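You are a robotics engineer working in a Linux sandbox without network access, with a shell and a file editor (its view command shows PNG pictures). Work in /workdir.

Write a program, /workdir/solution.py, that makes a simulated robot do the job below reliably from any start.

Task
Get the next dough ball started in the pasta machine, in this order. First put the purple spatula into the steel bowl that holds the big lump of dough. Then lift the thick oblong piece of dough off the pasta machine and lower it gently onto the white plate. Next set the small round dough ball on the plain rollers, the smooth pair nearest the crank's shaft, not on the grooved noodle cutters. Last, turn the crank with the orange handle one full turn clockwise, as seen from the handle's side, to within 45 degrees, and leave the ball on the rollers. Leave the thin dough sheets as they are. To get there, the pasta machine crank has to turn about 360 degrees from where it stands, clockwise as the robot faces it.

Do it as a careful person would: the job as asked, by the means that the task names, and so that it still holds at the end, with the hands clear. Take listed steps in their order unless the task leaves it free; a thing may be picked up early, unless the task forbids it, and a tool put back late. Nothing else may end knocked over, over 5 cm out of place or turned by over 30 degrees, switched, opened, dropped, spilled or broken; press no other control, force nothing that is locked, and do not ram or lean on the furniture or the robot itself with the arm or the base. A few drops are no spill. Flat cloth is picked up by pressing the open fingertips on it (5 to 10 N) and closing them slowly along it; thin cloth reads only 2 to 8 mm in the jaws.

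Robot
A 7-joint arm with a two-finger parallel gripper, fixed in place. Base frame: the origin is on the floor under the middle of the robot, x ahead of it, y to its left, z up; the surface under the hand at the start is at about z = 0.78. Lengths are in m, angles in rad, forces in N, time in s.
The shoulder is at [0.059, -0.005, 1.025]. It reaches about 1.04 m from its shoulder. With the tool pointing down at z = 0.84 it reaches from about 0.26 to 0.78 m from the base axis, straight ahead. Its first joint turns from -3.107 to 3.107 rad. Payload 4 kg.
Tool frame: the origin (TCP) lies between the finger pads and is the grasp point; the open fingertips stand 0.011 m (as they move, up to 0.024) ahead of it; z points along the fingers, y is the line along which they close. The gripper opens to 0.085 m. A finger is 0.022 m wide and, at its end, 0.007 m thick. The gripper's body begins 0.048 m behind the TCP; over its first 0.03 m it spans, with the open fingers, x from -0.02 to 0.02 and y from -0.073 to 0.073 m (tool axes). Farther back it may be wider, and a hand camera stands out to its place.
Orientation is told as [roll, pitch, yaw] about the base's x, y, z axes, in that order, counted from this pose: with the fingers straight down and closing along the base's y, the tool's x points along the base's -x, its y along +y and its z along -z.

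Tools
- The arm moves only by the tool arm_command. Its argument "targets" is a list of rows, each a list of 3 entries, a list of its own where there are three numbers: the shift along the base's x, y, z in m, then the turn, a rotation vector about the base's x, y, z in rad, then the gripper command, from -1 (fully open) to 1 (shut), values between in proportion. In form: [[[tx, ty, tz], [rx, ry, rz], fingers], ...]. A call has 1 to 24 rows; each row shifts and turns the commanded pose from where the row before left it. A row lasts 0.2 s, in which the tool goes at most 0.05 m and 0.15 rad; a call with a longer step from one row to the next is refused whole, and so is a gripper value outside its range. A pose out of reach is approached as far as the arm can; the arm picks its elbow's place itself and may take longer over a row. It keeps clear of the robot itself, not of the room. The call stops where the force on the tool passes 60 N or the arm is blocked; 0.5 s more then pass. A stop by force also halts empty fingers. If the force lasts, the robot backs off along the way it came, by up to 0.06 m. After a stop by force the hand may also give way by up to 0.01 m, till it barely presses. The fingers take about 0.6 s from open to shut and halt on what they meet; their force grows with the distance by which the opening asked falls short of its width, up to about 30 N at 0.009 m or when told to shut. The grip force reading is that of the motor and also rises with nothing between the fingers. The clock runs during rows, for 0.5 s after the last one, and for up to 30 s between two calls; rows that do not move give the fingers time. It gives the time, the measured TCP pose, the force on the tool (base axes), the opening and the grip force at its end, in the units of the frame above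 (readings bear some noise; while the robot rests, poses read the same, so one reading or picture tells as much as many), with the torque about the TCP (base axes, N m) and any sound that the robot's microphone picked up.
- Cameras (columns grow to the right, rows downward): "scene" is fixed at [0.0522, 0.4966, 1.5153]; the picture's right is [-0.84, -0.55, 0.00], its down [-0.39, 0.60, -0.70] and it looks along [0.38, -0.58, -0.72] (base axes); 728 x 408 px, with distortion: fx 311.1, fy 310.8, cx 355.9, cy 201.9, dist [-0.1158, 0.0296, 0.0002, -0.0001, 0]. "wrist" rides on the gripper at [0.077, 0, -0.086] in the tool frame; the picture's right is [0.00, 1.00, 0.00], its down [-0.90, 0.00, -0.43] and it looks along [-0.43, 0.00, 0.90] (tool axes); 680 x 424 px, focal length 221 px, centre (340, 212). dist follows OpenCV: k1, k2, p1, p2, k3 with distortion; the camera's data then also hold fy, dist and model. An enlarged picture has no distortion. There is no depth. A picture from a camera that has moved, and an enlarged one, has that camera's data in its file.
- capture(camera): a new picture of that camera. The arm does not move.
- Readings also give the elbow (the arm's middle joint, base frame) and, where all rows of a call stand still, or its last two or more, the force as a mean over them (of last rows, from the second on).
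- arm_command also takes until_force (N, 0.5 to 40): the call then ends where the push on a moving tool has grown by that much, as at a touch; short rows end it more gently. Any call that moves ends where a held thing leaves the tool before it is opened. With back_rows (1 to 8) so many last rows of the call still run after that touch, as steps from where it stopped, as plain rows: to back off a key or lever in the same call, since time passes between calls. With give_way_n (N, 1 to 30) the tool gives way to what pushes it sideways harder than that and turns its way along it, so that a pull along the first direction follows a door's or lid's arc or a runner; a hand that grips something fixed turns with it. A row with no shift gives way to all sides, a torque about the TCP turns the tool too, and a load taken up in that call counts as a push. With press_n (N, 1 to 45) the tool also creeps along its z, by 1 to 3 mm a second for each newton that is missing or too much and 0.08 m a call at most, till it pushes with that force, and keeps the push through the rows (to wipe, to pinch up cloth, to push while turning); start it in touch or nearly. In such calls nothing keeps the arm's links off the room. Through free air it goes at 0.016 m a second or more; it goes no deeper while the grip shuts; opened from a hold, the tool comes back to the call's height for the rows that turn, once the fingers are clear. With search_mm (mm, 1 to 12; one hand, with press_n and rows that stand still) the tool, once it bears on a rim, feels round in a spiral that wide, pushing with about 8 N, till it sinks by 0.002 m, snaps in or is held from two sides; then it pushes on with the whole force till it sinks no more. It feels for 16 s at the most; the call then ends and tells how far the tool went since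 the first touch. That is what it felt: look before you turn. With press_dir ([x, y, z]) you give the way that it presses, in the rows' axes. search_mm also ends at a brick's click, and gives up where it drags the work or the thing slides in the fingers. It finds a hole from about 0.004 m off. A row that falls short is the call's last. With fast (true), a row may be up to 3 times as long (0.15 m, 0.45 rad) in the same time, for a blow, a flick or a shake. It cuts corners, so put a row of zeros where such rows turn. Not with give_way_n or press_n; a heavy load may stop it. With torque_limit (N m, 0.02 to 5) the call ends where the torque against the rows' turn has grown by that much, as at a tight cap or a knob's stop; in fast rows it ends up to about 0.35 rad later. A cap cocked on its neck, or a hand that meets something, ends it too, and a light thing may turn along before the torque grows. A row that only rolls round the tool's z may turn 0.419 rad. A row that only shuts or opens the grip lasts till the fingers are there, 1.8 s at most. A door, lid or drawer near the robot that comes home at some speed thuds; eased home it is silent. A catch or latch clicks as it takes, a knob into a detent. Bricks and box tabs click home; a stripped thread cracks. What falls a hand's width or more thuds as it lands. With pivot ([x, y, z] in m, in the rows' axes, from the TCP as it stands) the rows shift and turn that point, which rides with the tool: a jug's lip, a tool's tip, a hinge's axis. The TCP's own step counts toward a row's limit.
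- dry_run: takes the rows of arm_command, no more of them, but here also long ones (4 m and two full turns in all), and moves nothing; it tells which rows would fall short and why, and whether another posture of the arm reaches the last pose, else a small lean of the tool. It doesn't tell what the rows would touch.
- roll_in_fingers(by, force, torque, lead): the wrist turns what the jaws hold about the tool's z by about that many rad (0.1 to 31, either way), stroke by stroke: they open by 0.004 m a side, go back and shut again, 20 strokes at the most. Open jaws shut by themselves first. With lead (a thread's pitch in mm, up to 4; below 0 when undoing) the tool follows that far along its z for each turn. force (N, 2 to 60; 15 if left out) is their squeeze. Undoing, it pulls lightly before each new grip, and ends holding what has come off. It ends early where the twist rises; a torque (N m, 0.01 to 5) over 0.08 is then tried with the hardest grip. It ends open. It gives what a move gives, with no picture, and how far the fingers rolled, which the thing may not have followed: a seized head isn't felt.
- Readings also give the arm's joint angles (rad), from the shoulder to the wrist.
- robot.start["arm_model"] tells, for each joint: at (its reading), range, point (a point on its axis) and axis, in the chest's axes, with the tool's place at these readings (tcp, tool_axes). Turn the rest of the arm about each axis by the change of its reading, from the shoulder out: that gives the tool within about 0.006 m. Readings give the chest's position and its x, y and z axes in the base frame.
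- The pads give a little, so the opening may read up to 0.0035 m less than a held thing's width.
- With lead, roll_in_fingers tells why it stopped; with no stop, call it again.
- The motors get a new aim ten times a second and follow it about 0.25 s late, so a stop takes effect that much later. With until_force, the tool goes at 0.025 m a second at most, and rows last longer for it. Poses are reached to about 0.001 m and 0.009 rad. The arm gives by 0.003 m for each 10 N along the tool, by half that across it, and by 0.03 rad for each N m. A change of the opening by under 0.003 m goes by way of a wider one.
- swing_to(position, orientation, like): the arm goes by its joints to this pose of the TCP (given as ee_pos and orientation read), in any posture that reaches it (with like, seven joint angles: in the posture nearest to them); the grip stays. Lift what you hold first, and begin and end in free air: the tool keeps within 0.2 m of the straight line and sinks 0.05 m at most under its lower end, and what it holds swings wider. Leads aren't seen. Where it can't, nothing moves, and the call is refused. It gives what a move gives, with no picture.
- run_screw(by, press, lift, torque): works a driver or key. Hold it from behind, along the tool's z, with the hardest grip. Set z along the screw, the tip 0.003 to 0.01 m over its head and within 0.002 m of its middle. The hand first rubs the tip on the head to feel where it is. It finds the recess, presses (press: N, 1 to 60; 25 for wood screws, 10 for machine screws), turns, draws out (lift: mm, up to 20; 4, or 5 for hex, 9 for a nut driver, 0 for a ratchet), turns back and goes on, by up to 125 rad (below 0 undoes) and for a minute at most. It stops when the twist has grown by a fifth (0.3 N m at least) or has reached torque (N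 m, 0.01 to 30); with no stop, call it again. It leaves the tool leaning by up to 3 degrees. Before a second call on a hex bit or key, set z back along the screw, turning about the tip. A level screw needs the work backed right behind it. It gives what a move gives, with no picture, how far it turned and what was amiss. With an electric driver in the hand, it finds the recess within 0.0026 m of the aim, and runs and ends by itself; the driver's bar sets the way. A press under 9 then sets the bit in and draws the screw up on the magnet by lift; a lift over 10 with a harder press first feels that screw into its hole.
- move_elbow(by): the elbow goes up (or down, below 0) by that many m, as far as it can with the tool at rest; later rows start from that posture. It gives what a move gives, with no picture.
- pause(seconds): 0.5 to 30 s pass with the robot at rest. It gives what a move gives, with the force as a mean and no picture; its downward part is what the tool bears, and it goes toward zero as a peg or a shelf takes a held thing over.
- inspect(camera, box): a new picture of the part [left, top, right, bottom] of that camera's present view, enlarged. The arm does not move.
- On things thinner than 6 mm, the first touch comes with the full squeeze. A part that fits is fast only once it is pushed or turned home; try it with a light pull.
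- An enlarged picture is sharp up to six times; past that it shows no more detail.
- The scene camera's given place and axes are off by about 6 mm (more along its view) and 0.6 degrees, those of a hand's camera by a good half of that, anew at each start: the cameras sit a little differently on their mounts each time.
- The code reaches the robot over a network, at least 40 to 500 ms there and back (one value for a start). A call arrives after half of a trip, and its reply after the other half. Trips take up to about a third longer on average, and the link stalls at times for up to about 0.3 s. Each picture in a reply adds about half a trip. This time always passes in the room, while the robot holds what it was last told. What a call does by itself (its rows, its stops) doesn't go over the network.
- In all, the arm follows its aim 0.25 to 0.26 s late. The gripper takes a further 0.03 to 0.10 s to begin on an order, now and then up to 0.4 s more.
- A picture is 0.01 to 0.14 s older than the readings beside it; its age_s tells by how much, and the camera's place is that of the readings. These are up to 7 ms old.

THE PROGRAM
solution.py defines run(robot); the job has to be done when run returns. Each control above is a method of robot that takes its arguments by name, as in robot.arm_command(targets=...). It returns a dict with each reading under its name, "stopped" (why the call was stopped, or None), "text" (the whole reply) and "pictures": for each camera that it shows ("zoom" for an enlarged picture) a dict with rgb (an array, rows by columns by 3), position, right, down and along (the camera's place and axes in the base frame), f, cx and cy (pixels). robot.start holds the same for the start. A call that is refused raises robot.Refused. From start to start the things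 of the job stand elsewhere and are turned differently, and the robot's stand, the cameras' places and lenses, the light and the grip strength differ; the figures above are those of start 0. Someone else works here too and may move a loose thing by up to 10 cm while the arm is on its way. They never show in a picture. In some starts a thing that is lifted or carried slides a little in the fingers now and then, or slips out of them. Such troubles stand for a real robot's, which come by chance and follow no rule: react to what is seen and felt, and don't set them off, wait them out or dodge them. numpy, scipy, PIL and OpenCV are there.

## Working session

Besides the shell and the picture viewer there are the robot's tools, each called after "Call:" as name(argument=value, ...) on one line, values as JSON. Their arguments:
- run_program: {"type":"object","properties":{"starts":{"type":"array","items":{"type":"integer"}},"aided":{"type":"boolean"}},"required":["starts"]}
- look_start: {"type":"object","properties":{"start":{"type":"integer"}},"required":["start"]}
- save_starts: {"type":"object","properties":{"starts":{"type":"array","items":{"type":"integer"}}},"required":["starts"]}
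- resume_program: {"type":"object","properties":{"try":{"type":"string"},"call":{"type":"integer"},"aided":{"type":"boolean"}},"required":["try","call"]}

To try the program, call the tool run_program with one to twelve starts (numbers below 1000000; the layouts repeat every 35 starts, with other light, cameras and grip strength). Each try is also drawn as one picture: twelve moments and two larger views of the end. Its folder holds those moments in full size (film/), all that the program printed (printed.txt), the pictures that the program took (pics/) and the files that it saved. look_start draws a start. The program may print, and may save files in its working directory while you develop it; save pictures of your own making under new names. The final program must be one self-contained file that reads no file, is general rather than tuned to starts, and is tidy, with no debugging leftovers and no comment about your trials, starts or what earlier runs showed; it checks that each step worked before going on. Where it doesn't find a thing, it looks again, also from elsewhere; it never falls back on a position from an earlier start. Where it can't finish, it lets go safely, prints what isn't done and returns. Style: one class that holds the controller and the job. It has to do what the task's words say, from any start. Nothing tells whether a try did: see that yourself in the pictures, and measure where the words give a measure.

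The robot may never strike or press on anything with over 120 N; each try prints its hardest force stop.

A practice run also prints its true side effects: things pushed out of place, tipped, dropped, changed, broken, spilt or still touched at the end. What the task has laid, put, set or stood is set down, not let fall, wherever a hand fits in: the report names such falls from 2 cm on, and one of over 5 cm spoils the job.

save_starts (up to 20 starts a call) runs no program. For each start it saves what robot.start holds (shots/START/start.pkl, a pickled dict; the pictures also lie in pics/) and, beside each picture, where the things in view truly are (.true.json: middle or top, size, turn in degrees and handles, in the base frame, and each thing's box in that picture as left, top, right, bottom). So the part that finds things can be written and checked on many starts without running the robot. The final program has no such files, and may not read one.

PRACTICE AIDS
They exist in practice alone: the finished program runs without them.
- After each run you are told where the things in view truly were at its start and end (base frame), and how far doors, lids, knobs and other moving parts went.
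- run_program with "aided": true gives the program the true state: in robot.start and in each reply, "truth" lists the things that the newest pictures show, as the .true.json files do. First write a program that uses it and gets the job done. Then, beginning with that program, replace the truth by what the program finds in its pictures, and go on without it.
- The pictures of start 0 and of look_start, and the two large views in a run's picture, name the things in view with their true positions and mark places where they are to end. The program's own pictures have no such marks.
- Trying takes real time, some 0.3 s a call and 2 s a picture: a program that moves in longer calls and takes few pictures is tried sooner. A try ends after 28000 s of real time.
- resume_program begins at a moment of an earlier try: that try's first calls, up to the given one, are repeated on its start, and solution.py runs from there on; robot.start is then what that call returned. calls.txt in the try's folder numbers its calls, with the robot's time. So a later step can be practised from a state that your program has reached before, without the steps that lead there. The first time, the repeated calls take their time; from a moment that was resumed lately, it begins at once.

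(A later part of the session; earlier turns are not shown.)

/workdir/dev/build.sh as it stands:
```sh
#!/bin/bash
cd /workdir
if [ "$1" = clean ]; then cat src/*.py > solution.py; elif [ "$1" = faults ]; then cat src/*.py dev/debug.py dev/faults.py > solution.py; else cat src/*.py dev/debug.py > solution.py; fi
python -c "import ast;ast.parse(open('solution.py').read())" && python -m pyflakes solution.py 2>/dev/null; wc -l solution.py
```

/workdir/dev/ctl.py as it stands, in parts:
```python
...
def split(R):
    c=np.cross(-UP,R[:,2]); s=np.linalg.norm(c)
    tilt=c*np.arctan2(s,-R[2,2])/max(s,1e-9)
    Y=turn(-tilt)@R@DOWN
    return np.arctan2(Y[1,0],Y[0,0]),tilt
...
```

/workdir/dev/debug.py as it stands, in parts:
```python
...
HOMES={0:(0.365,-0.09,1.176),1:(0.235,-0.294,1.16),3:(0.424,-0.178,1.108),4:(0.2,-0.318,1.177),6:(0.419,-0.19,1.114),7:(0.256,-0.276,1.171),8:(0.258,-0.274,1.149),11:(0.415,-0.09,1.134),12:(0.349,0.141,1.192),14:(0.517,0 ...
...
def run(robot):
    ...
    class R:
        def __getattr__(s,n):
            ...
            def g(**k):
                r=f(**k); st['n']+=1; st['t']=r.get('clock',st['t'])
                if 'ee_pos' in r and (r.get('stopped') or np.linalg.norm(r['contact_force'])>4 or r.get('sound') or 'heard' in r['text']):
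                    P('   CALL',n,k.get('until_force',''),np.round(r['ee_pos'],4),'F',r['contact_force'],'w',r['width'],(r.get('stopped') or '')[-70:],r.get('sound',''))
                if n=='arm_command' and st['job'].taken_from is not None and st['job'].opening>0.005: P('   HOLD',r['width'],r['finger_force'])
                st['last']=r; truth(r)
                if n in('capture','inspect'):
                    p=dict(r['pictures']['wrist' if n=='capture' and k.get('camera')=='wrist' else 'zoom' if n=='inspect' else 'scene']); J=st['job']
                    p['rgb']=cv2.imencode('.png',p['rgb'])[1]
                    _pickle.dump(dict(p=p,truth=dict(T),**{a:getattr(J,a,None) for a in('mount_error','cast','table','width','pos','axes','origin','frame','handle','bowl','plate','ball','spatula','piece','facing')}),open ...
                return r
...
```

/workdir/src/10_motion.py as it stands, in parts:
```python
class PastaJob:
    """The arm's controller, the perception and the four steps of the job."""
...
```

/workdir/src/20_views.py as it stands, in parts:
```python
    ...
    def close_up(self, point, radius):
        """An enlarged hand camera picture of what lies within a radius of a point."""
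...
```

Call:
run_program(starts=[0,1,3,4,6,7,8], aided=true)

```text
start 0: the program ran to its end; ended at 326 s after 195 calls; force stops 0; side effects: none; picture: runs/018_start0/film.png
truly, at the start (base frame, m): purple spatula middle [0.599, -0.142, 0.784], turned 69.0 degrees; floury dough bowl middle [0.646, 0.18, 0.827], turned 153.0 degrees; flattened dough piece middle [0.532, -0.397, 0.901]; side plate middle [0.329, 0.061, 0.79], turned -25.0 degrees; dough ball middle [0.864, 0.057, 0.795]; pasta machine rollers top [0.566, -0.384, 0.893], turned -93.0 degrees; pasta machine crank middle [0.503, -0.345, 0.871], turned to -0.0 degrees (shut 0.0, open 360.0)
truly, at the end (base frame, m): purple spatula middle [0.634, 0.236, 0.868], turned 54.0 degrees; floury dough bowl middle [0.646, 0.18, 0.827], turned 153.0 degrees; flattened dough piece middle [0.568, -0.309, 0.789]; side plate middle [0.329, 0.061, 0.79], turned -25.0 degrees; dough ball middle [0.864, 0.057, 0.795]; pasta machine rollers top [0.566, -0.384, 0.893], turned -93.0 degrees; pasta machine crank middle [0.503, -0.345, 0.871], turned to -0.4 degrees (shut 0.0, open 360.0); plain roller middle [0.566, -0.398, 0.88], turned to -0.4 degrees (shut 0.0, open 360.0); dough sheet middle [0.676, -0.135, 0.782]; right wide noodle roller middle [0.562, -0.467, 0.887], turned to 0.0 degrees (shut 0.0, open 360.0); dough sheet middle [0.74, -0.136, 0.782]; left fine noodle roller middle [0.561, -0.485, 0.887], turned to 0.0 degrees (shut 0.0, open 360.0); right fine noodle roller middle [0.56, -0.502, 0.887], turned to 0.0 degrees (shut 0.0, open 360.0); dough lump middle [0.657, 0.166, 0.827]; dough sheet middle [0.804, -0.126, 0.782]; baking powder lid middle [0.75, -0.435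, 0.884], turned 100.0 degrees
truly, parts that move: pasta machine crank turns from 0 (shut) to 360 (open) degrees: -0 at the start, -0.4 to -0 on the way, -0.4 at the end; plain roller turns from 0 (shut) to 360 (open) degrees: -0 at the start, -0.4 to -0 on the way, -0.4 at the end; left wide noodle roller turns from 0 (shut) to 360 (open) degrees: 0 at the start, 0 to 0 on the way, 0 at the end; right wide noodle roller turns from 0 (shut) to 360 (open) degrees: 0 at the start, 0 to 0 on the way, 0 at the end; thickness dial turns from 0 (shut) to 270 (open) degrees: 45 at the start, 45 to 45 on the way, 45 at the end; left fine noodle roller turns from 0 (shut) to 360 (open) degrees: 0 at the start, 0 to 0 on the way, 0 at the end; right fine noodle roller turns from 0 (shut) to 360 (open) degrees: 0 at the start, 0 to 0 on the way, 0 at the end
Starting over: the fingers are empty.
Starting over: the fingers are empty.
Starting over: the fingers are empty.
Starting over: the fingers are empty.
Starting over: the fingers are empty.
Not done: lay the oblong piece on the plate; set the ball on the plain rollers; turn the crank; leave the ball on the rollers.

start 1: the program ran to its end; ended at 313 s after 218 calls; force stops 0; side effects: none; picture: runs/018_start1/film.png
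truly, at the start (base frame, m): purple spatula middle [0.193, -0.389, 0.784], turned 132.0 degrees; floury dough bowl middle [0.455, -0.322, 0.827], turned -137.0 degrees; flattened dough piece middle [0.06, -0.692, 0.901]; side plate middle [0.221, -0.185, 0.79], turned -45.0 degrees; dough ball middle [0.616, -0.606, 0.795]; pasta machine rollers top [0.094, -0.707, 0.893], turned -138.0 degrees; pasta machine crank middle [0.077, -0.635, 0.871], turned to -0.0 degrees (shut 0.0, open 360.0); dough lump middle [0.472, -0.317, 0.827]
truly, at the end (base frame, m): purple spatula middle [0.518, -0.357, 0.869], turned 19.0 degrees; floury dough bowl middle [0.455, -0.322, 0.827], turned -137.0 degrees; flattened dough piece middle [0.067, -0.685, 0.905]; side plate middle [0.221, -0.185, 0.79], turned -45.0 degrees; dough ball middle [0.616, -0.606, 0.795]; pasta machine rollers top [0.094, -0.707, 0.893], turned -138.0 degrees; pasta machine crank middle [0.077, -0.635, 0.871], turned to -1.0 degrees (shut 0.0, open 360.0); dough lump middle [0.472, -0.316, 0.827]; dough sheet middle [0.347, -0.608, 0.782]; dough sheet middle [0.392, -0.654, 0.782]; plain roller middle [0.083, -0.717, 0.88], turned to -1.0 degrees (shut 0.0, open 360.0)
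truly, parts that move: pasta machine crank turns from 0 (shut) to 360 (open) degrees: -0 at the start, -1 to -0 on the way, -1 at the end; plain roller turns from 0 (shut) to 360 (open) degrees: -0 at the start, -1 to -0 on the way, -1 at the end; right wide noodle roller turns from 0 (shut) to 360 (open) degrees: 0 at the start, 0 to 0 on the way, 0 at the end; left fine noodle roller turns from 0 (shut) to 360 (open) degrees: 0 at the start, 0 to 0 on the way, 0 at the end; right fine noodle roller turns from 0 (shut) to 360 (open) degrees: 0 at the start, 0 to 0 on the way, 0 at the end; thickness dial turns from 0 (shut) to 270 (open) degrees: 45 at the start, 45 to 45 on the way, 45 at the end; left wide noodle roller turns from 0 (shut) to 360 (open) degrees: 0 at the start, 0 to 0 on the way, 0 at the end
Starting over: the fingers are empty.
Starting over: the fingers are empty.
Starting over: the fingers are empty.
Starting over: the fingers are empty.
Starting over: the fingers are empty.
Starting over: a place that the job needs is out of reach.
Not done: lay the oblong piece on the plate; set the ball on the plain rollers; turn the crank; leave the ball on the rollers.

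start 3: the program ran to its end; ended at 320 s after 194 calls; force stops 0; side effects: none; picture: runs/018_start3/film.png
truly, at the start (base frame, m): purple spatula middle [0.536, -0.233, 0.784], turned -83.0 degrees; floury dough bowl middle [0.629, 0.109, 0.827], turned 107.0 degrees; flattened dough piece middle [0.532, -0.447, 0.901]; side plate middle [0.289, 0.089, 0.79], turned -179.0 degrees; dough ball middle [0.864, 0.007, 0.795]; pasta machine rollers top [0.566, -0.434, 0.893], turned -93.0 degrees; pasta machine crank middle [0.503, -0.395, 0.871], turned to -0.0 degrees (shut 0.0, open 360.0); plain roller middle [0.566, -0.448, 0.88], turned to -0.0 degrees (shut 0.0, open 360.0); dough sheet middle [0.676, -0.185, 0.782]; left wide noodle roller middle [0.563, -0.5, 0.887], turned to 0.0 degrees (shut 0.0, open 360.0); thickness dial middle [0.668, -0.436, 0.88], turned to 45.0 degrees (shut 0.0, open 270.0); right wide noodle roller middle [0.562, -0.517, 0.887], turned to 0.0 degrees (shut 0.0, open 360.0); dough lump middle [0.627, 0.092, 0.827]; left fine noodle roller middle [0.561, -0.535, 0.887], turned to 0.0 degrees (shut 0.0, open 360.0)
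truly, at the end (base frame, m): purple spatula middle [0.572, 0.092, 0.868], turned -118.0 degrees; floury dough bowl middle [0.629, 0.109, 0.827], turned 107.0 degrees; flattened dough piece middle [0.577, -0.354, 0.788]; side plate middle [0.289, 0.089, 0.79], turned -179.0 degrees; dough ball middle [0.864, 0.007, 0.795]; pasta machine rollers top [0.566, -0.434, 0.893], turned -93.0 degrees; pasta machine crank middle [0.503, -0.395, 0.871], turned to -0.2 degrees (shut 0.0, open 360.0); dough lump middle [0.627, 0.092, 0.827]; dough sheet middle [0.676, -0.185, 0.782]; dough sheet middle [0.74, -0.186, 0.782]; plain roller middle [0.566, -0.448, 0.88], turned to -0.2 degrees (shut 0.0, open 360.0); dough sheet middle [0.804, -0.176, 0.782]
truly, parts that move: pasta machine crank turns from 0 (shut) to 360 (open) degrees: -0 at the start, -0.2 to -0 on the way, -0.2 at the end; plain roller turns from 0 (shut) to 360 (open) degrees: -0 at the start, -0.2 to -0 on the way, -0.2 at the end; left wide noodle roller turns from 0 (shut) to 360 (open) degrees: 0 at the start, 0 to 0 on the way, 0 at the end; thickness dial turns from 0 (shut) to 270 (open) degrees: 45 at the start, 45 to 45 on the way, 45 at the end; right wide noodle roller turns from 0 (shut) to 360 (open) degrees: 0 at the start, 0 to 0 on the way, 0 at the end; left fine noodle roller turns from 0 (shut) to 360 (open) degrees: 0 at the start, 0 to 0 on the way, 0 at the end; right fine noodle roller turns from 0 (shut) to 360 (open) degrees: 0 at the start, 0 to 0 on the way, 0 at the end
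Starting over: the fingers are empty.
Starting over: the fingers are empty.
Starting over: the fingers are empty.
Starting over: the fingers are empty.
Starting over: the fingers are empty.
Not done: lay the oblong piece on the plate; set the ball on the plain rollers; turn the crank; leave the ball on the rollers.

start 4: the program ran to its end; ended at 370 s after 220 calls; force stops 0; side effects: none; picture: runs/018_start4/film.png
truly, at the start (base frame, m): purple spatula middle [0.603, -0.146, 0.784], turned -113.0 degrees; floury dough bowl middle [0.758, 0.166, 0.827], turned -176.0 degrees; flattened dough piece middle [0.582, -0.447, 0.901]; side plate middle [0.337, -0.077, 0.79], turned -6.0 degrees; dough ball middle [0.914, 0.007, 0.795]; pasta machine rollers top [0.616, -0.434, 0.893], turned -93.0 degrees; pasta machine crank middle [0.553, -0.395, 0.871], turned to -0.0 degrees (shut 0.0, open 360.0)
truly, at the end (base frame, m): purple spatula middle [0.724, 0.206, 0.868], turned 80.0 degrees; floury dough bowl middle [0.758, 0.166, 0.827], turned -176.0 degrees; flattened dough piece middle [0.62, -0.326, 0.785]; side plate middle [0.337, -0.077, 0.79], turned -6.0 degrees; dough ball middle [0.914, 0.007, 0.795]; pasta machine rollers top [0.616, -0.434, 0.893], turned -93.0 degrees; pasta machine crank middle [0.553, -0.395, 0.871], turned to -0.3 degrees (shut 0.0, open 360.0); dough sheet middle [0.726, -0.185, 0.782]; dough lump middle [0.774, 0.16, 0.827]; dough sheet middle [0.79, -0.186, 0.782]
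truly, parts that move: pasta machine crank turns from 0 (shut) to 360 (open) degrees: -0 at the start, -0.3 to -0 on the way, -0.3 at the end; plain roller turns from 0 (shut) to 360 (open) degrees: -0 at the start, -0.3 to -0 on the way, -0.3 at the end; thickness dial turns from 0 (shut) to 270 (open) degrees: 45 at the start, 45 to 45 on the way, 45 at the end; right wide noodle roller turns from 0 (shut) to 360 (open) degrees: 0 at the start, 0 to 0 on the way, 0 at the end; right fine noodle roller turns from 0 (shut) to 360 (open) degrees: 0 at the start, 0 to 0 on the way, 0 at the end; left wide noodle roller turns from 0 (shut) to 360 (open) degrees: 0 at the start, 0 to 0 on the way, 0 at the end; left fine noodle roller turns from 0 (shut) to 360 (open) degrees: 0 at the start, 0 to 0 on the way, 0 at the end
Starting over: the fingers are empty.
Starting over: the fingers are empty.
Starting over: the fingers are empty.
Starting over: the fingers are empty.
Starting over: the fingers are empty.
Not done: lay the oblong piece on the plate; set the ball on the plain rollers; turn the crank; leave the ball on the rollers.

start 6: the program ran to its end; ended at 519 s after 300 calls; force stops 0; side effects: none; picture: runs/018_start6/film.png
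truly, at the start (base frame, m): purple spatula middle [0.533, -0.216, 0.784], turned 88.0 degrees; floury dough bowl middle [0.649, 0.142, 0.827], turned 10.0 degrees; flattened dough piece middle [0.532, -0.447, 0.901]; side plate middle [0.304, -0.109, 0.79], turned 158.0 degrees; dough ball middle [0.864, 0.007, 0.795]; pasta machine rollers top [0.566, -0.434, 0.893], turned -93.0 degrees; pasta machine crank middle [0.503, -0.395, 0.871], turned to -0.0 degrees (shut 0.0, open 360.0); plain roller middle [0.566, -0.448, 0.88], turned to -0.0 degrees (shut 0.0, open 360.0); left wide noodle roller middle [0.563, -0.5, 0.887], turned to 0.0 degrees (shut 0.0, open 360.0); dough sheet middle [0.676, -0.185, 0.782]; thickness dial middle [0.668, -0.436, 0.88], turned to 45.0 degrees (shut 0.0, open 270.0); right wide noodle roller middle [0.562, -0.517, 0.887], turned to 0.0 degrees (shut 0.0, open 360.0); left fine noodle roller middle [0.561, -0.535, 0.887], turned to 0.0 degrees (shut 0.0, open 360.0)
truly, at the end (base frame, m): purple spatula middle [0.631, 0.195, 0.869], turned 156.0 degrees; floury dough bowl middle [0.649, 0.142, 0.827], turned 10.0 degrees; flattened dough piece middle [0.302, -0.108, 0.793]; side plate middle [0.304, -0.109, 0.79], turned 158.0 degrees; dough ball middle [0.664, -0.301, 0.795]; pasta machine rollers top [0.566, -0.434, 0.893], turned -93.0 degrees; pasta machine crank middle [0.503, -0.395, 0.871], turned to -0.5 degrees (shut 0.0, open 360.0); plain roller middle [0.566, -0.448, 0.88], turned to -0.5 degrees (shut 0.0, open 360.0); dough sheet middle [0.676, -0.185, 0.782]; left wide noodle roller middle [0.563, -0.5, 0.887], turned to 0.0 degrees (shut 0.0, open 360.0); right wide noodle roller middle [0.562, -0.517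, 0.887], turned to 0.0 degrees (shut 0.0, open 360.0); left fine noodle roller middle [0.561, -0.535, 0.887], turned to 0.0 degrees (shut 0.0, open 360.0); dough sheet middle [0.74, -0.186, 0.782]; right fine noodle roller middle [0.56, -0.552, 0.887], turned to 0.0 degrees (shut 0.0, open 360.0)
truly, parts that move: pasta machine crank turns from 0 (shut) to 360 (open) degrees: -0 at the start, -0.5 to -0 on the way, -0.5 at the end; plain roller turns from 0 (shut) to 360 (open) degrees: -0 at the start, -0.5 to -0 on the way, -0.5 at the end; left wide noodle roller turns from 0 (shut) to 360 (open) degrees: 0 at the start, 0 to 0 on the way, 0 at the end; thickness dial turns from 0 (shut) to 270 (open) degrees: 45 at the start, 45 to 45 on the way, 45 at the end; right wide noodle roller turns from 0 (shut) to 360 (open) degrees: 0 at the start, 0 to 0 on the way, 0 at the end; left fine noodle roller turns from 0 (shut) to 360 (open) degrees: 0 at the start, 0 to 0 on the way, 0 at the end; right fine noodle roller turns from 0 (shut) to 360 (open) degrees: 0 at the start, 0 to 0 on the way, 0 at the end
Starting over: the fingers are empty.
Starting over: the fingers are empty.
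Starting over: the fingers are empty.
Starting over: the fingers are empty.
Starting over: the fingers are empty.
Starting over: the fingers are empty.
Starting over: the fingers are empty.
Starting over: the fingers are empty.
Starting over: the fingers are empty.
Not done: set the ball on the plain rollers; turn the crank; leave the ball on the rollers.

start 7: the program ran to its end; ended at 381 s after 261 calls; force stops 0; side effects: none; picture: runs/018_start7/film.png
truly, at the start (base frame, m): purple spatula middle [0.532, -0.083, 0.784], turned 61.0 degrees; floury dough bowl middle [0.608, 0.208, 0.827], turned -90.0 degrees; flattened dough piece middle [0.532, -0.397, 0.901]; side plate middle [0.299, 0.035, 0.79], turned -69.0 degrees; dough ball middle [0.864, 0.057, 0.795]; pasta machine rollers top [0.566, -0.384, 0.893], turned -93.0 degrees; pasta machine crank middle [0.503, -0.345, 0.871], turned to -0.0 degrees (shut 0.0, open 360.0); plain roller middle [0.566, -0.398, 0.88], turned to -0.0 degrees (shut 0.0, open 360.0)
truly, at the end (base frame, m): purple spatula middle [0.663, 0.206, 0.868], turned 43.0 degrees; floury dough bowl middle [0.608, 0.208, 0.827], turned -90.0 degrees; flattened dough piece middle [0.296, 0.04, 0.792]; side plate middle [0.299, 0.035, 0.79], turned -69.0 degrees; dough ball middle [0.856, 0.059, 0.797]; pasta machine rollers top [0.566, -0.384, 0.893], turned -93.0 degrees; pasta machine crank middle [0.503, -0.345, 0.871], turned to -0.3 degrees (shut 0.0, open 360.0); dough sheet middle [0.676, -0.135, 0.782]; plain roller middle [0.566, -0.398, 0.88], turned to -0.3 degrees (shut 0.0, open 360.0); thickness dial middle [0.668, -0.386, 0.88], turned to 45.0 degrees (shut 0.0, open 270.0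); dough sheet middle [0.74, -0.136, 0.782]; left wide noodle roller middle [0.563, -0.45, 0.887], turned to 0.0 degrees (shut 0.0, open 360.0); right wide noodle roller middle [0.562, -0.467, 0.887], turned to 0.0 degrees (shut 0.0, open 360.0); left fine noodle roller middle [0.561, -0.485, 0.887], turned to 0.0 degrees (shut 0.0, open 360.0); dough sheet middle [0.804, -0.126, 0.782]; dough lump middle [0.616, 0.224, 0.827]
truly, parts that move: pasta machine crank turns from 0 (shut) to 360 (open) degrees: -0 at the start, -0.3 to -0 on the way, -0.3 at the end; plain roller turns from 0 (shut) to 360 (open) degrees: -0 at the start, -0.3 to -0 on the way, -0.3 at the end; thickness dial turns from 0 (shut) to 270 (open) degrees: 45 at the start, 45 to 45 on the way, 45 at the end; left wide noodle roller turns from 0 (shut) to 360 (open) degrees: 0 at the start, 0 to 0 on the way, 0 at the end; right wide noodle roller turns from 0 (shut) to 360 (open) degrees: 0 at the start, 0 to 0 on the way, 0 at the end; left fine noodle roller turns from 0 (shut) to 360 (open) degrees: 0 at the start, 0 to 0 on the way, 0 at the end; right fine noodle roller turns from 0 (shut) to 360 (open) degrees: 0 at the start, 0 to 0 on the way, 0 at the end
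Starting over: the fingers are empty.
Starting over: the fingers are empty.
Starting over: the fingers are empty.
Starting over: the fingers are empty.
Starting over: the fingers are empty.
Starting over: the fingers are empty.
Starting over: the fingers are empty.
Not done: set the ball on the plain rollers; turn the crank; leave the ball on the rollers.

start 8: the program ran to its end; ended at 380 s after 229 calls; force stops 0; side effects: none; picture: runs/018_start8/film.png
truly, at the start (base frame, m): purple spatula middle [0.591, -0.178, 0.785], turned 11.0 degrees; floury dough bowl middle [0.572, 0.136, 0.827], turned 162.0 degrees; flattened dough piece middle [0.582, -0.447, 0.901]; side plate middle [0.324, -0.153, 0.79], turned 90.0 degrees; dough ball middle [0.914, 0.007, 0.795]; pasta machine rollers top [0.616, -0.434, 0.893], turned -93.0 degrees; pasta machine crank middle [0.553, -0.395, 0.871], turned to -0.0 degrees (shut 0.0, open 360.0)
truly, at the end (base frame, m): purple spatula middle [0.53, 0.08, 0.869], turned -79.0 degrees; floury dough bowl middle [0.572, 0.136, 0.827], turned 162.0 degrees; flattened dough piece middle [0.432, -0.179, 0.799]; side plate middle [0.341, -0.176, 0.79], turned 99.0 degrees; dough ball middle [0.914, 0.007, 0.795]; pasta machine rollers top [0.616, -0.434, 0.893], turned -93.0 degrees; pasta machine crank middle [0.553, -0.395, 0.871], turned to -0.3 degrees (shut 0.0, open 360.0); dough lump middle [0.585, 0.124, 0.827]; dough sheet middle [0.726, -0.185, 0.782]; plain roller middle [0.616, -0.448, 0.88], turned to -0.3 degrees (shut 0.0, open 360.0); dough sheet middle [0.79, -0.186, 0.782]
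truly, parts that move: pasta machine crank turns from 0 (shut) to 360 (open) degrees: -0 at the start, -0.3 to -0 on the way, -0.3 at the end; plain roller turns from 0 (shut) to 360 (open) degrees: -0 at the start, -0.3 to -0 on the way, -0.3 at the end; left wide noodle roller turns from 0 (shut) to 360 (open) degrees: 0 at the start, 0 to 0 on the way, 0 at the end; right wide noodle roller turns from 0 (shut) to 360 (open) degrees: 0 at the start, 0 to 0 on the way, 0 at the end; left fine noodle roller turns from 0 (shut) to 360 (open) degrees: 0 at the start, 0 to 0 on the way, 0 at the end; right fine noodle roller turns from 0 (shut) to 360 (open) degrees: 0 at the start, 0 to 0 on the way, 0 at the end; thickness dial turns from 0 (shut) to 270 (open) degrees: 45 at the start, 45 to 45 on the way, 45 at the end
Starting over: the fingers are empty.
Starting over: the fingers are empty.
Starting over: the fingers are empty.
Starting over: the fingers are empty.
Starting over: the fingers are empty.
Not done: lay the oblong piece on the plate; set the ball on the plain rollers; turn the crank; leave the ball on the rollers.
```

```bash
cd /workdir; f(){ sed -n "/> $2/,\$p" runs/$1/log.txt | grep -v "find_plate\|locate_plate\|ring_stays\|piece_on_plate\|> recover\|! move_\|> pinch\|> locate\|= locate" | sed 's/  */ /g; s/\[ /[/g; s/ommanded pose now.*//' | cut -c1-150; }; f 018_start0 move_piece | head -75; echo; f 018_start7 move_ball | head -40
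```

```text
 55 95.8 > move_piece
 61 104.7 = piece_on_guide -0.0380 
 68 116.3 CALL arm_command 3 [0.5321 -0.3957 0.9221] F [-0.1, 1.1, 1.2] w 0.0361 
 69 118.1 CALL arm_command [0.5323 -0.3933 0.9237] F [-0.2, 3.9, 2.5] w 0.0107 
 69 118.1 TRUE flattened dough piece [0.534, -0.395, 0.904] 
 69 118.1 = take None (([0.5323, -0.3933, 0.9237]), 0.0107, 4.4, [-0.209, 0.742, 0.6, 1.344, -0.103, 0.929, 0.639])
 70 119.8 HOLD 0.0098 1.9
 70 119.8 TRUE flattened dough piece [0.535, -0.403, 0.912] 
 71 121.5 HOLD 0.0098 1.5
 71 121.5 TRUE flattened dough piece [0.536, -0.404, 0.951] 
 72 122.5 HOLD 0.0098 1.1
 72 122.5 TRUE flattened dough piece [0.533, -0.4, 0.951] 
 72 122.5 INJECT move_piece (-0.036, -0.015)
 73 124.0 TRUE flattened dough piece [0.535, -0.399, 0.904] 
 75 126.7 HOLD 0.0102 0.1
 78 131.1 = release None (([0.5316, -0.3822, 1.0099]), 0.0298, 0.1, [-0.19, 0.649, 0.618, 1.216, -0.056, 1.138, 0.63])
 81 136.0 > move_piece
 87 142.8 = piece_on_guide -0.0325 
 93 150.9 TRUE flattened dough piece [0.535, -0.402, 0.905] 
 94 153.3 CALL arm_command 3 [0.5349 -0.396 0.9195] F [0.2, 2.3, 0.4] w 0.036 
 95 154.7 = take None (([0.5354, -0.3976, 0.9217]), 0.0213, 30.1, [-0.129, 0.808, 0.805, 1.319, -0.312, 0.974, 0.782])
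 96 157.1 HOLD 0.0104 1.7
 96 157.1 TRUE flattened dough piece [0.537, -0.405, 0.913] 
 97 159.6 HOLD 0.0104 1.1
 97 159.6 TRUE flattened dough piece [0.537, -0.408, 0.952] 
 98 161.2 HOLD 0.0104 0.5
 98 161.2 TRUE flattened dough piece [0.566, -0.321, 0.95] 
100 163.9 TRUE flattened dough piece [0.567, -0.309, 0.791] 
101 165.7 = release None (([0.5656, -0.3249, 1.01 ]), 0.0304, 0.1, [-0.311, 0.792, 0.668, 0.883, -0.452, 1.583, 0.764])
104 170.5 > move_piece
110 178.1 = piece_on_guide None 
114 182.5 = find_piece [0.5769 -0.3156 0.8392] [-0.9996 0.0292 0. ] 0.030 
118 186.0 = find_piece [0.5711 -0.3114 0.8155] [-0.9998 0.0205 0. ] 0.020 
118 186.0 = roomiest ([0.5713 -0.303 0.8354] <(3, 3)>) [-1.59 0.4 ]
126 207.5 TRUE flattened dough piece [0.568, -0.311, 0.789] 
126 207.5 = take None (([0.5722, -0.3138, 0.8131]), 0.0085, 1.2, [0.187, 1.086, 1.098, 1.482, -0.75, 0.866, -0.648])
127 209.3 HOLD 0.0082 0.0
128 210.6 ! pinch_loose_piece Mishap('the fingers are empty')
131 215.4 = release None (([0.5739, -0.2469, 0.9688]), 0.0302, 0.0, [0.37, 0.88, 1.283, 1.381, -0.559, 1.18, -0.784])
134 221.6 > move_piece
140 231.4 = piece_on_guide None 
144 235.9 = find_piece [0.5756 -0.312 0.8244] [-0.9978 -0.0669 0. ] 0.022 
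148 240.1 = find_piece [0.5723 -0.3124 0.8203] [-0.9975 -0.0702 0. ] 0.024 
148 240.1 = roomiest ([0.5717 -0.3039 0.8403] <(3, 3)>) [-1.5 0.4]
156 260.3 = take None (([0.5732, -0.3134, 0.8169]), 0.0089, 0.1, [0.25, 1.185, 1.306, 1.517, -1.005, 0.97, -0.398])
157 262.0 HOLD 0.0089 0.0
158 263.2 ! pinch_loose_piece Mishap('the fingers are empty')
161 267.6 = release None (([0.568 , -0.2493, 0.9692]), 0.0295, 0.0, [0.424, 0.984, 1.511, 1.442, -0.787, 1.239, -0.527])
164 273.3 > move_piece
170 280.8 = piece_on_guide None 
174 285.2 = find_piece [0.5767 -0.3121 0.8268] [-0.9979 -0.0641 0. ] 0.020 
178 288.6 = find_piece [0.5722 -0.3126 0.8209] [-0.998 -0.0626 0. ] 0.023 
178 288.6 = roomiest ([0.5717 -0.3042 0.8408] <(3, 3)>) [-1.51 0.4 ]
186 309.0 = take None (([0.571 , -0.3149, 0.8177]), 0.0084, 0.0, [2.428, -0.881, 2.606, 1.503, 1.03, 0.941, -1.81])
187 310.7 HOLD 0.0084 0.1
188 311.9 ! pinch_loose_piece Mishap('the fingers are empty')
191 316.6 = release None (([0.5685, -0.2532, 0.9702]), 0.0305, 0.0, [2.463, -0.649, 2.484, 1.415, 0.833, 1.229, -1.676])

153 229.9 > move_ball
157 234.4 = find_ball [0.862 0.0583 0.7947] 0.7
157 234.4 = roomiest ([0.8579 0.058 0.806 ] <(3, 3)>) [0.08 0.35]
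162 242.3 = find_ball [0.8616 0.0597 0.7947] 0.64
165 247.2 = take None (([0.857 , 0.0588, 0.8066]), 0.0295, 1.9, [0.269, 1.234, 0.735, 0.688, -0.805, 1.038, 0.295])
166 248.9 CALL arm_command [0.8472 0.0586 0.8352] F [-0.4, 0.0, -0.3] w 0.0284 e held thing left the tool; the commanded pose is now the measured one 
166 248.9 HOLD 0.0284 0.0
166 248.9 TRUE dough ball [0.856, 0.059, 0.797] 
169 253.0 = release None (([0.7979, 0.0541, 0.9674]), 0.0487, 0.1, [0.342, 0.93, 0.78, 0.855, -0.712, 1.194, 0.319])
170 254.3 > ball_on_rollers
174 258.7 = find_ball None 0.64
174 258.7 = ball_on_rollers False 
174 258.7 > move_ball
178 263.1 = find_ball [0.8573 0.0589 0.7947] 0.68
178 263.1 = roomiest ([0.8532 0.0586 0.806 ] <(3, 3)>) [0.08 0.35]
182 270.4 = find_ball [0.8508 0.0599 0.7947] 0.46
185 275.2 = take None (([0.8494, 0.0597, 0.806 ]), 0.0282, 0.0, [0.279, 1.211, 0.709, 0.738, -0.78, 1.014, 0.304])
186 276.6 HOLD 0.0282 0.1
190 281.9 = release None (([0.7895, 0.0555, 0.9683]), 0.0484, 0.0, [0.354, 0.908, 0.766, 0.894, -0.689, 1.18, 0.319])
191 283.3 > ball_on_rollers
195 287.7 = find_ball None 0.46
195 287.7 = ball_on_rollers False 
195 287.7 > move_ball
199 292.3 = find_ball [0.8579 0.0594 0.7947] 0.66
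199 292.3 = roomiest ([0.8538 0.0591 0.806 ] <(3, 3)>) [0.08 0.35]
203 299.4 = find_ball [0.8508 0.0586 0.7947] 0.52
206 304.1 = take None (([0.8491, 0.0589, 0.8063]), 0.0284, 0.2, [0.281, 1.208, 0.712, 0.747, -0.789, 1.009, 0.312])
207 305.4 HOLD 0.0284 0.0
211 310.8 = release None (([0.7899, 0.054 , 0.9679]), 0.0486, 0.1, [0.351, 0.906, 0.764, 0.899, -0.691, 1.175, 0.326])
212 312.1 > ball_on_rollers
216 316.5 = find_ball None 0.52
216 316.5 = ball_on_rollers False 
216 316.5 > move_ball
220 321.9 = find_ball [0.8584 0.0587 0.7947] 0.62
220 321.9 = roomiest ([0.8543 0.0584 0.806 ] <(3, 3)>) [0.08 0.35]
225 331.3 = find_ball [0.8512 0.0596 0.7947] 0.41
228 336.1 = take None (([0.8516, 0.0578, 0.8062]), 0.0283, 0.2, [0.276, 1.215, 0.716, 0.731, -0.791, 1.016, 0.304])
229 337.5 HOLD 0.0283 0.1
233 342.8 = release None (([0.7909, 0.0535, 0.9684]), 0.0486, 0.0, [0.353, 0.911, 0.775, 0.892, -0.702, 1.18, 0.323])
234 344.0 > ball_on_rollers
```

```bash
cd /workdir; for s in 1 3 4 6 7 8; do echo "== $s"; sed -n "/> move_piece/,\$p" runs/018_start$s/log.txt | awk '/= take/{t=$0; sub(/.*\]\), /,"",t); split(t,a,","); printf "\n %s take %s %s: ",$1,a[1],a[2]} /HOLD/{printf "%s ",$5} /INJECT/{printf "INJ "} /left the tool/{printf "LEFT "} /= release/{printf "REL "} /TRUE (flattened|dough ball)/{t=$0; sub(/.*\[/,"",t); sub(/\].*/,"",t); split(t,b,","); printf "(z%s) ",b[3]} /= find_piece|= roomiest|= piece_on_guide|= find_stray/{t=$0; sub(/.*= /,"",t); gsub(/ +/," ",t); printf "\n     %s %s",$1,t}' | cut -c1-190; echo; done
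```

```text
== 1

     89 piece_on_guide -0.0365 (z 0.903) 
 97 take 0.0101  4.6: 2.8 (z 0.912) 1.8 (z 0.951) 1.9 (z 0.949) INJ (z 0.903) 0.1 REL 
     115 piece_on_guide None 
     119 find_piece [ 0.0968 -0.6856 0.9109] [-0.6512 0.7589 0. ] 0.017 
     123 find_piece [ 0.0961 -0.6849 0.9108] [-0.6697 0.7427 0. ] 0.017 
     123 roomiest ([ 0.0993 -0.682 0.932 ] <(3, 3)>) [-2.41 0.2 ](z 0.9) 
 129 take 0.0052  2.9: LEFT 0.0 (z 0.901) REL 
     141 piece_on_guide None 
     145 find_piece [ 0.0938 -0.6887 0.9033] [-0.6872 0.7265 0. ] 0.034 
     149 find_piece [ 0.0939 -0.6885 0.9044] [-0.7052 0.709 0. ] 0.034 
     149 roomiest ([ 0.0909 -0.6855 0.9256] <(3, 3)>) [-0.79 0.2 ](z 0.904) 
 155 take 0.0124  12.9: LEFT 0.0 (z 0.901) REL 
     167 piece_on_guide None 
     171 find_piece [ 0.0917 -0.6866 0.9057] [-0.6764 0.7365 0. ] 0.028 
     175 find_piece [ 0.0903 -0.6865 0.9096] [-0.6825 0.7309 0. ] 0.023 
     175 roomiest ([ 0.0905 -0.6822 0.9308] <(3, 3)>) [-1.61 0.2 ](z 0.9) 
 181 take 0.0089  1.8: 0.0 (z 0.93) (z 0.927) (z 0.912) (z 0.911) REL (z 0.905) 
     194 piece_on_guide None 
     198 find_piece None 
     208 find_piece [ 0.1878 -0.8736 0.8884] [0.0401 0.9992 0. ] 0.029 
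     212 find_piece [ 0.1865 -0.8715 0.8874] [-0.6101 -0.7923 0. ] 0.032 REL 

== 3

     63 piece_on_guide -0.0380 (z 0.903) 
 69 take 0.0111  3.8: 1.6 (z 0.911) 1.5 (z 0.952) 1.4 (z 0.951) INJ (z 0.791) 0.1 REL 
     87 piece_on_guide None 
     91 find_piece [ 0.5804 -0.3662 0.8481] [-0.9976 -0.0698 0. ] 0.034 
     95 find_piece [ 0.5717 -0.3618 0.8201] [-0.9886 -0.1509 0. ] 0.019 
     95 roomiest ([ 0.5705 -0.3535 0.84 ] <(3, 3)>) [-1.42 0.4 ](z 0.79) (z 0.789) 
 102 take 0.0078  0.1: 0.2 REL 
     116 piece_on_guide None 
     120 find_piece [ 0.5862 -0.3588 0.823 ] [-0.9812 -0.1929 0. ] 0.010 
     124 find_piece [ 0.5831 -0.3599 0.8109] [-0.9746 -0.2241 0. ] 0.016 
     124 roomiest ([ 0.5812 -0.3516 0.8309] <(3, 3)>) [-1.34 0.4 ]
 130 take 0.009  1.7: LEFT 0.1 REL 
     143 piece_on_guide None 
     147 find_piece [ 0.5906 -0.36 0.8281] [-0.9447 -0.328 0. ] 0.034 
     151 find_piece [ 0.5849 -0.3586 0.8083] [-0.9575 -0.2884 0. ] 0.016 
     151 roomiest ([ 0.5889 -0.3512 0.8282] <(3, 3)>) [-2.06 0.4 ](z 0.788) 
 158 take 0.0094  1.7: LEFT 0.0 REL 
     171 piece_on_guide None 
     175 find_piece [ 0.5882 -0.3565 0.8202] [-0.957 -0.2902 0. ] 0.024 
     179 find_piece [ 0.582 -0.3575 0.808 ] [-0.9509 -0.3095 0. ] 0.021 
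     179 roomiest ([ 0.5794 -0.3495 0.8279] <(3, 3)>) [-1.26 0.4 ]
 186 take 0.0078  1.8: LEFT 0.0 (z 0.788) REL 

== 4

     64 piece_on_guide -0.0380 (z 0.902) 
 71 take 0.0104  4.8: 1.9 (z 0.911) 1.6 (z 0.952) 1.7 (z 0.952) INJ (z 0.787) 0.1 REL 
     89 piece_on_guide None 
     93 find_piece [ 0.5982 -0.3474 0.7926] [-0.9995 0.0306 0. ] 0.026 
     103 find_piece [ 0.5978 -0.3485 0.7839] [-0.9999 0.0167 0. ] 0.032 
     103 roomiest ([ 0.5979 -0.3401 0.8038] <(3, 3)>) [1.55 0.4 ]
 110 take 0.0084  1.3: 0.1 (z 0.786) REL 
     124 piece_on_guide None 
     128 find_piece [ 0.5985 -0.3318 0.7883] [-0.9989 0.0474 0. ] 0.030 
     136 find_piece [ 0.599 -0.3322 0.7901] [-0.9987 0.0512 0. ] 0.029 
     136 roomiest ([ 0.5992 -0.3279 0.8113] <(3, 3)>) [1.52 0.2 ](z 0.786) 
 142 take 0.0088  2.2: 0.0 REL 
     156 piece_on_guide None 
     160 find_piece [ 0.5943 -0.3321 0.7885] [-0.998 0.0634 0. ] 0.033 
     168 find_piece [ 0.5945 -0.3329 0.7893] [-0.9922 0.1247 0. ] 0.032 
     168 roomiest ([ 0.5951 -0.3286 0.8105] <(3, 3)>) [1.45 0.2 ]
 174 take 0.0052  2.7: 1.2 (z 0.817) 1.0 (z 0.938) 1.1 (z 0.933) LEFT 0.1 (z 0.787) REL 
     189 piece_on_guide None 
     193 find_piece [ 0.6249 -0.3234 0.7861] [-0.9902 -0.1397 0. ] 0.037 
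     203 find_piece [ 0.6249 -0.3228 0.7848] [-0.9386 -0.3449 0. ] 0.038 
     203 roomiest ([ 0.6267 -0.3189 0.806 ] <(3, 3)>) [1.14 0.2 ](z 0.785) 
 211 take 0.008  0.0: 0.0 REL 

== 6

     61 piece_on_guide -0.0380 (z 0.904) 
 69 take 0.0101  3.8: 1.8 (z 0.912) 0.7 (z 0.952) (z 0.903) REL 
     83 piece_on_guide -0.0340 (z 0.907) 
 91 take 0.0072  4.8: 3.3 (z 0.915) 2.5 (z 0.955) 2.9 (z 0.955) INJ (z 0.787) 0.1 REL 
     109 piece_on_guide None 
     113 find_piece [ 0.5666 -0.3138 0.7879] [-0.9936 0.1133 0. ] 0.032 
     122 find_piece [ 0.5675 -0.3141 0.7888] [-0.9938 0.1113 0. ] 0.030 
     122 roomiest ([ 0.5675 -0.3141 0.8104] <(3, 3)>) [0.67 0. ](z 0.785) 
 130 take 0.0093  3.1: 1.5 (z 0.816) 1.0 (z 0.935) LEFT 0.0 (z 0.787) REL 
     144 piece_on_guide None 
     148 find_piece [ 0.5676 -0.3287 0.786 ] [-0.9436 -0.331 0. ] 0.035 
     157 find_piece [ 0.5684 -0.3288 0.7868] [-0.9384 -0.3455 0. ] 0.036 
     157 roomiest ([ 0.5702 -0.3249 0.808 ] <(3, 3)>) [1.14 0.2 ](z 0.786) (z 0.786) 
 164 take 0.0073  3.5: 2.3 (z 0.815) 1.6 (z 0.936) 1.5 (z 0.935) 1.8 1.4 1.3 1.5 (z 0.935) 2.0 1.1 (z 0.935) 1.2 
     174 roomiest ([ 0.3036 -0.1088 0.8114] <(3, 3)>) [-0.4 0. ]1.4 (z 0.934) 1.6 (z 0.815) 1.2 0.8 (z 0.793) REL 
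     190 roomiest ([0.8587 0.0088 0.8099] <(3, 3)>) [0.02 0.35]
 198 take 0.0272  2.4: 1.7 (z 0.822) 1.5 (z 0.955) 1.5 (z 0.954) INJ (z 0.795) 0.2 REL 
     216 roomiest ([ 0.8082 -0.0874 0.8104] <(3, 3)>) [-0.11 0.2 ]
 223 take 0.0283  0.1: 0.0 REL 
     237 roomiest ([ 0.8067 -0.0917 0.8104] <(3, 3)>) [-0.12 0.2 ]
 245 take 0.0281  0.0: 0.2 REL 
     259 roomiest ([ 0.8067 -0.0917 0.8104] <(3, 3)>) [-0.12 0.2 ]
 267 take 0.0284  0.1: 0.0 REL 
     281 roomiest ([ 0.807 -0.092 0.8104] <(3, 3)>) [-0.12 0.2 ]
 289 take 0.0286  0.1: 0.0 REL 

== 7

     61 piece_on_guide -0.0385 (z 0.902) 
 68 take 0.0121  5.7: 1.6 (z 0.911) 1.8 (z 0.95) 1.2 (z 0.95) INJ (z 0.786) 0.1 REL 
     86 piece_on_guide None 
     90 find_piece [ 0.4621 -0.1045 0.7827] [-0.997 0.0772 0. ] 0.030 
     99 find_piece [ 0.4635 -0.1049 0.7837] [-0.9977 0.0671 0. ] 0.028 
     99 roomiest ([ 0.4635 -0.1049 0.8053] <(3, 3)>) [-1.64 0. ](z 0.785) 
 107 take 0.0098  2.2: LEFT 0.0 (z 0.786) REL 
     120 piece_on_guide None 
     124 find_piece [ 0.456 -0.1058 0.7854] [-0.9263 0.3768 0. ] 0.027 
     134 find_piece [ 0.4565 -0.1061 0.7829] [-0.9263 0.3768 0. ] 0.025 
     134 roomiest ([ 0.4565 -0.1061 0.8046] <(3, 3)>) [-0.39 0. ](z 0.785) (z 0.785) 
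 140 take 0.0108  2.3: 4.5 (z 0.819) 
     141 roomiest ([0.2997 0.0342 0.8088] <(3, 3)>) [0.16 0.1 ]3.5 (z 0.938) 3.2 (z 0.938) 2.8 (z 0.817) 2.7 3.2 (z 0.793) REL 
     157 roomiest ([0.8579 0.058 0.806 ] <(3, 3)>) [0.08 0.35]
 165 take 0.0295  1.9: LEFT 0.0 (z 0.797) REL 
     178 roomiest ([0.8532 0.0586 0.806 ] <(3, 3)>) [0.08 0.35]
 185 take 0.0282  0.0: 0.1 REL 
     199 roomiest ([0.8538 0.0591 0.806 ] <(3, 3)>) [0.08 0.35]
 206 take 0.0284  0.2: 0.0 REL 
     220 roomiest ([0.8543 0.0584 0.806 ] <(3, 3)>) [0.08 0.35]
 228 take 0.0283  0.2: 0.1 REL 
     242 roomiest ([0.8546 0.0584 0.806 ] <(3, 3)>) [0.08 0.35]
 250 take 0.0284  0.4: 0.2 REL 

== 8

     67 piece_on_guide -0.0370 (z 0.902) 
 75 take 0.0101  3.7: 2.2 (z 0.91) 1.8 (z 0.951) 2.0 (z 0.946) 1.9 1.9 (z 0.946) 1.9 (z 0.944) 1.5 2.0 (z 0.945) 
     83 roomiest ([ 0.3233 -0.1521 0.8108] <(3, 3)>) [-0.51 0. ]1.5 (z 0.947) INJ (z 0.8) 0.0 REL 
     99 piece_on_guide None 
     103 find_piece [ 0.4124 -0.1634 0.7988] [-0.9985 0.0552 0. ] 0.022 
     113 find_piece [ 0.413 -0.1639 0.7998] [-0.9962 0.0866 0. ] 0.023 
     113 roomiest ([ 0.413 -0.1639 0.8214] <(3, 3)>) [-1.66 0. ](z 0.795) (z 0.798) 
 120 take 0.0109  10.5: LEFT 0.0 REL 
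     133 piece_on_guide None 
     137 find_piece [ 0.4082 -0.1643 0.7968] [0.3549 0.9349 0. ] 0.026 
     147 find_piece [ 0.4071 -0.1647 0.8011] [0.3063 0.9519 0. ] 0.026 
     147 roomiest ([ 0.4071 -0.1647 0.8228] <(3, 3)>) [1.26 0. ](z 0.8) 
 155 take 0.0153  25.4: 8.1 (z 0.834) 
     156 roomiest ([ 0.3226 -0.1506 0.8108] <(3, 3)>) [-0.5 0. ]LEFT 0.0 (z 0.802) REL 
     168 piece_on_guide None 
     172 find_piece [ 0.4399 -0.1772 0.8068] [0.4744 0.8803 0. ] 0.019 
     181 find_piece [ 0.4403 -0.1773 0.8073] [0.4712 0.882 0. ] 0.019 
     181 roomiest ([ 0.4403 -0.1773 0.8289] <(3, 3)>) [1.87 0. ](z 0.801) 
 187 take 0.0119  10.9: LEFT 0.0 (z 0.802) REL 
     200 piece_on_guide None 
     204 find_piece [ 0.4354 -0.181 0.8007] [-0.2739 0.9618 0. ] 0.019 
     214 find_piece [ 0.4346 -0.1827 0.8039] [-0.2731 0.962 0. ] 0.015 
     214 roomiest ([ 0.4346 -0.1827 0.8256] <(3, 3)>) [-2.08 0. ](z 0.799) (z 0.798) (z 0.798) 
 221 take 0.0098  5.0: LEFT 0.1 REL 
```

```bash
cd /workdir; cat > dev/faults.py <<'E'

FAULTS={}
PastaJob.move_spatula=lambda self:None
PastaJob.spatula_in_bowl=lambda self:setattr(self,'freed_at',np.zeros(3)) or True
PastaJob.turn_crank=lambda self:None
PastaJob.crank_turned=lambda self:True
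PastaJob.holding=lambda self:True
def which(self):
    return [s for s in HOMES if np.linalg.norm(np.array(self.robot.start['ee_pos'])-HOMES[s])<0.002][0]
_take=PastaJob.take
def take(self,o):
    p,b={0:(0.006,0.025),3:(0.004,0.022),6:(0.002,0.018),7:(0.0,0.012)}[which(self)]
    _take(self,b if o>0.02 else p); self.close_up(self.pos+0.02*self.axes[:,2],0.05)
PastaJob.take=take
E
sed -i "s/ and st\['job'\].opening>0.005: P/: P/" dev/debug.py; dev/build.sh faults
cat > dev/hold.sh <<'E'
#!/bin/bash
for r in "$@"; do echo "== $r"; sed -n "/> move_piece/,\$p" /workdir/runs/$r/log.txt | awk '/= take/{t=$0; sub(/.*\]\), /,"",t); split(t,a,","); printf "\n %s take %s %s: ",$1,a[1],a[2]} /HOLD/{printf "%.0f/%s ",$4*1000,$5} /INJECT/{printf "INJ "} /left the tool/{printf "LEFT "} /= release/{printf "REL "} /TRUE (flattened|dough ball)/{t=$0; sub(/.*\[/,"",t); sub(/\].*/,"",t); split(t,b,", "); printf "(z%s) ",substr(b[3],2)} /= find_piece|= roomiest|= piece_on_guide|= find_stray|! [lp]|NOTE/{t=$0; sub(/^ *[0-9]+ +[0-9.]+ +=? ?/,"",t); gsub(/ +/," ",t); printf "\n     %s %s ",$1,t}' | cut -c1-${W:-200}; echo; done
E
chmod +x dev/hold.sh
```

```text
1275 solution.py
```

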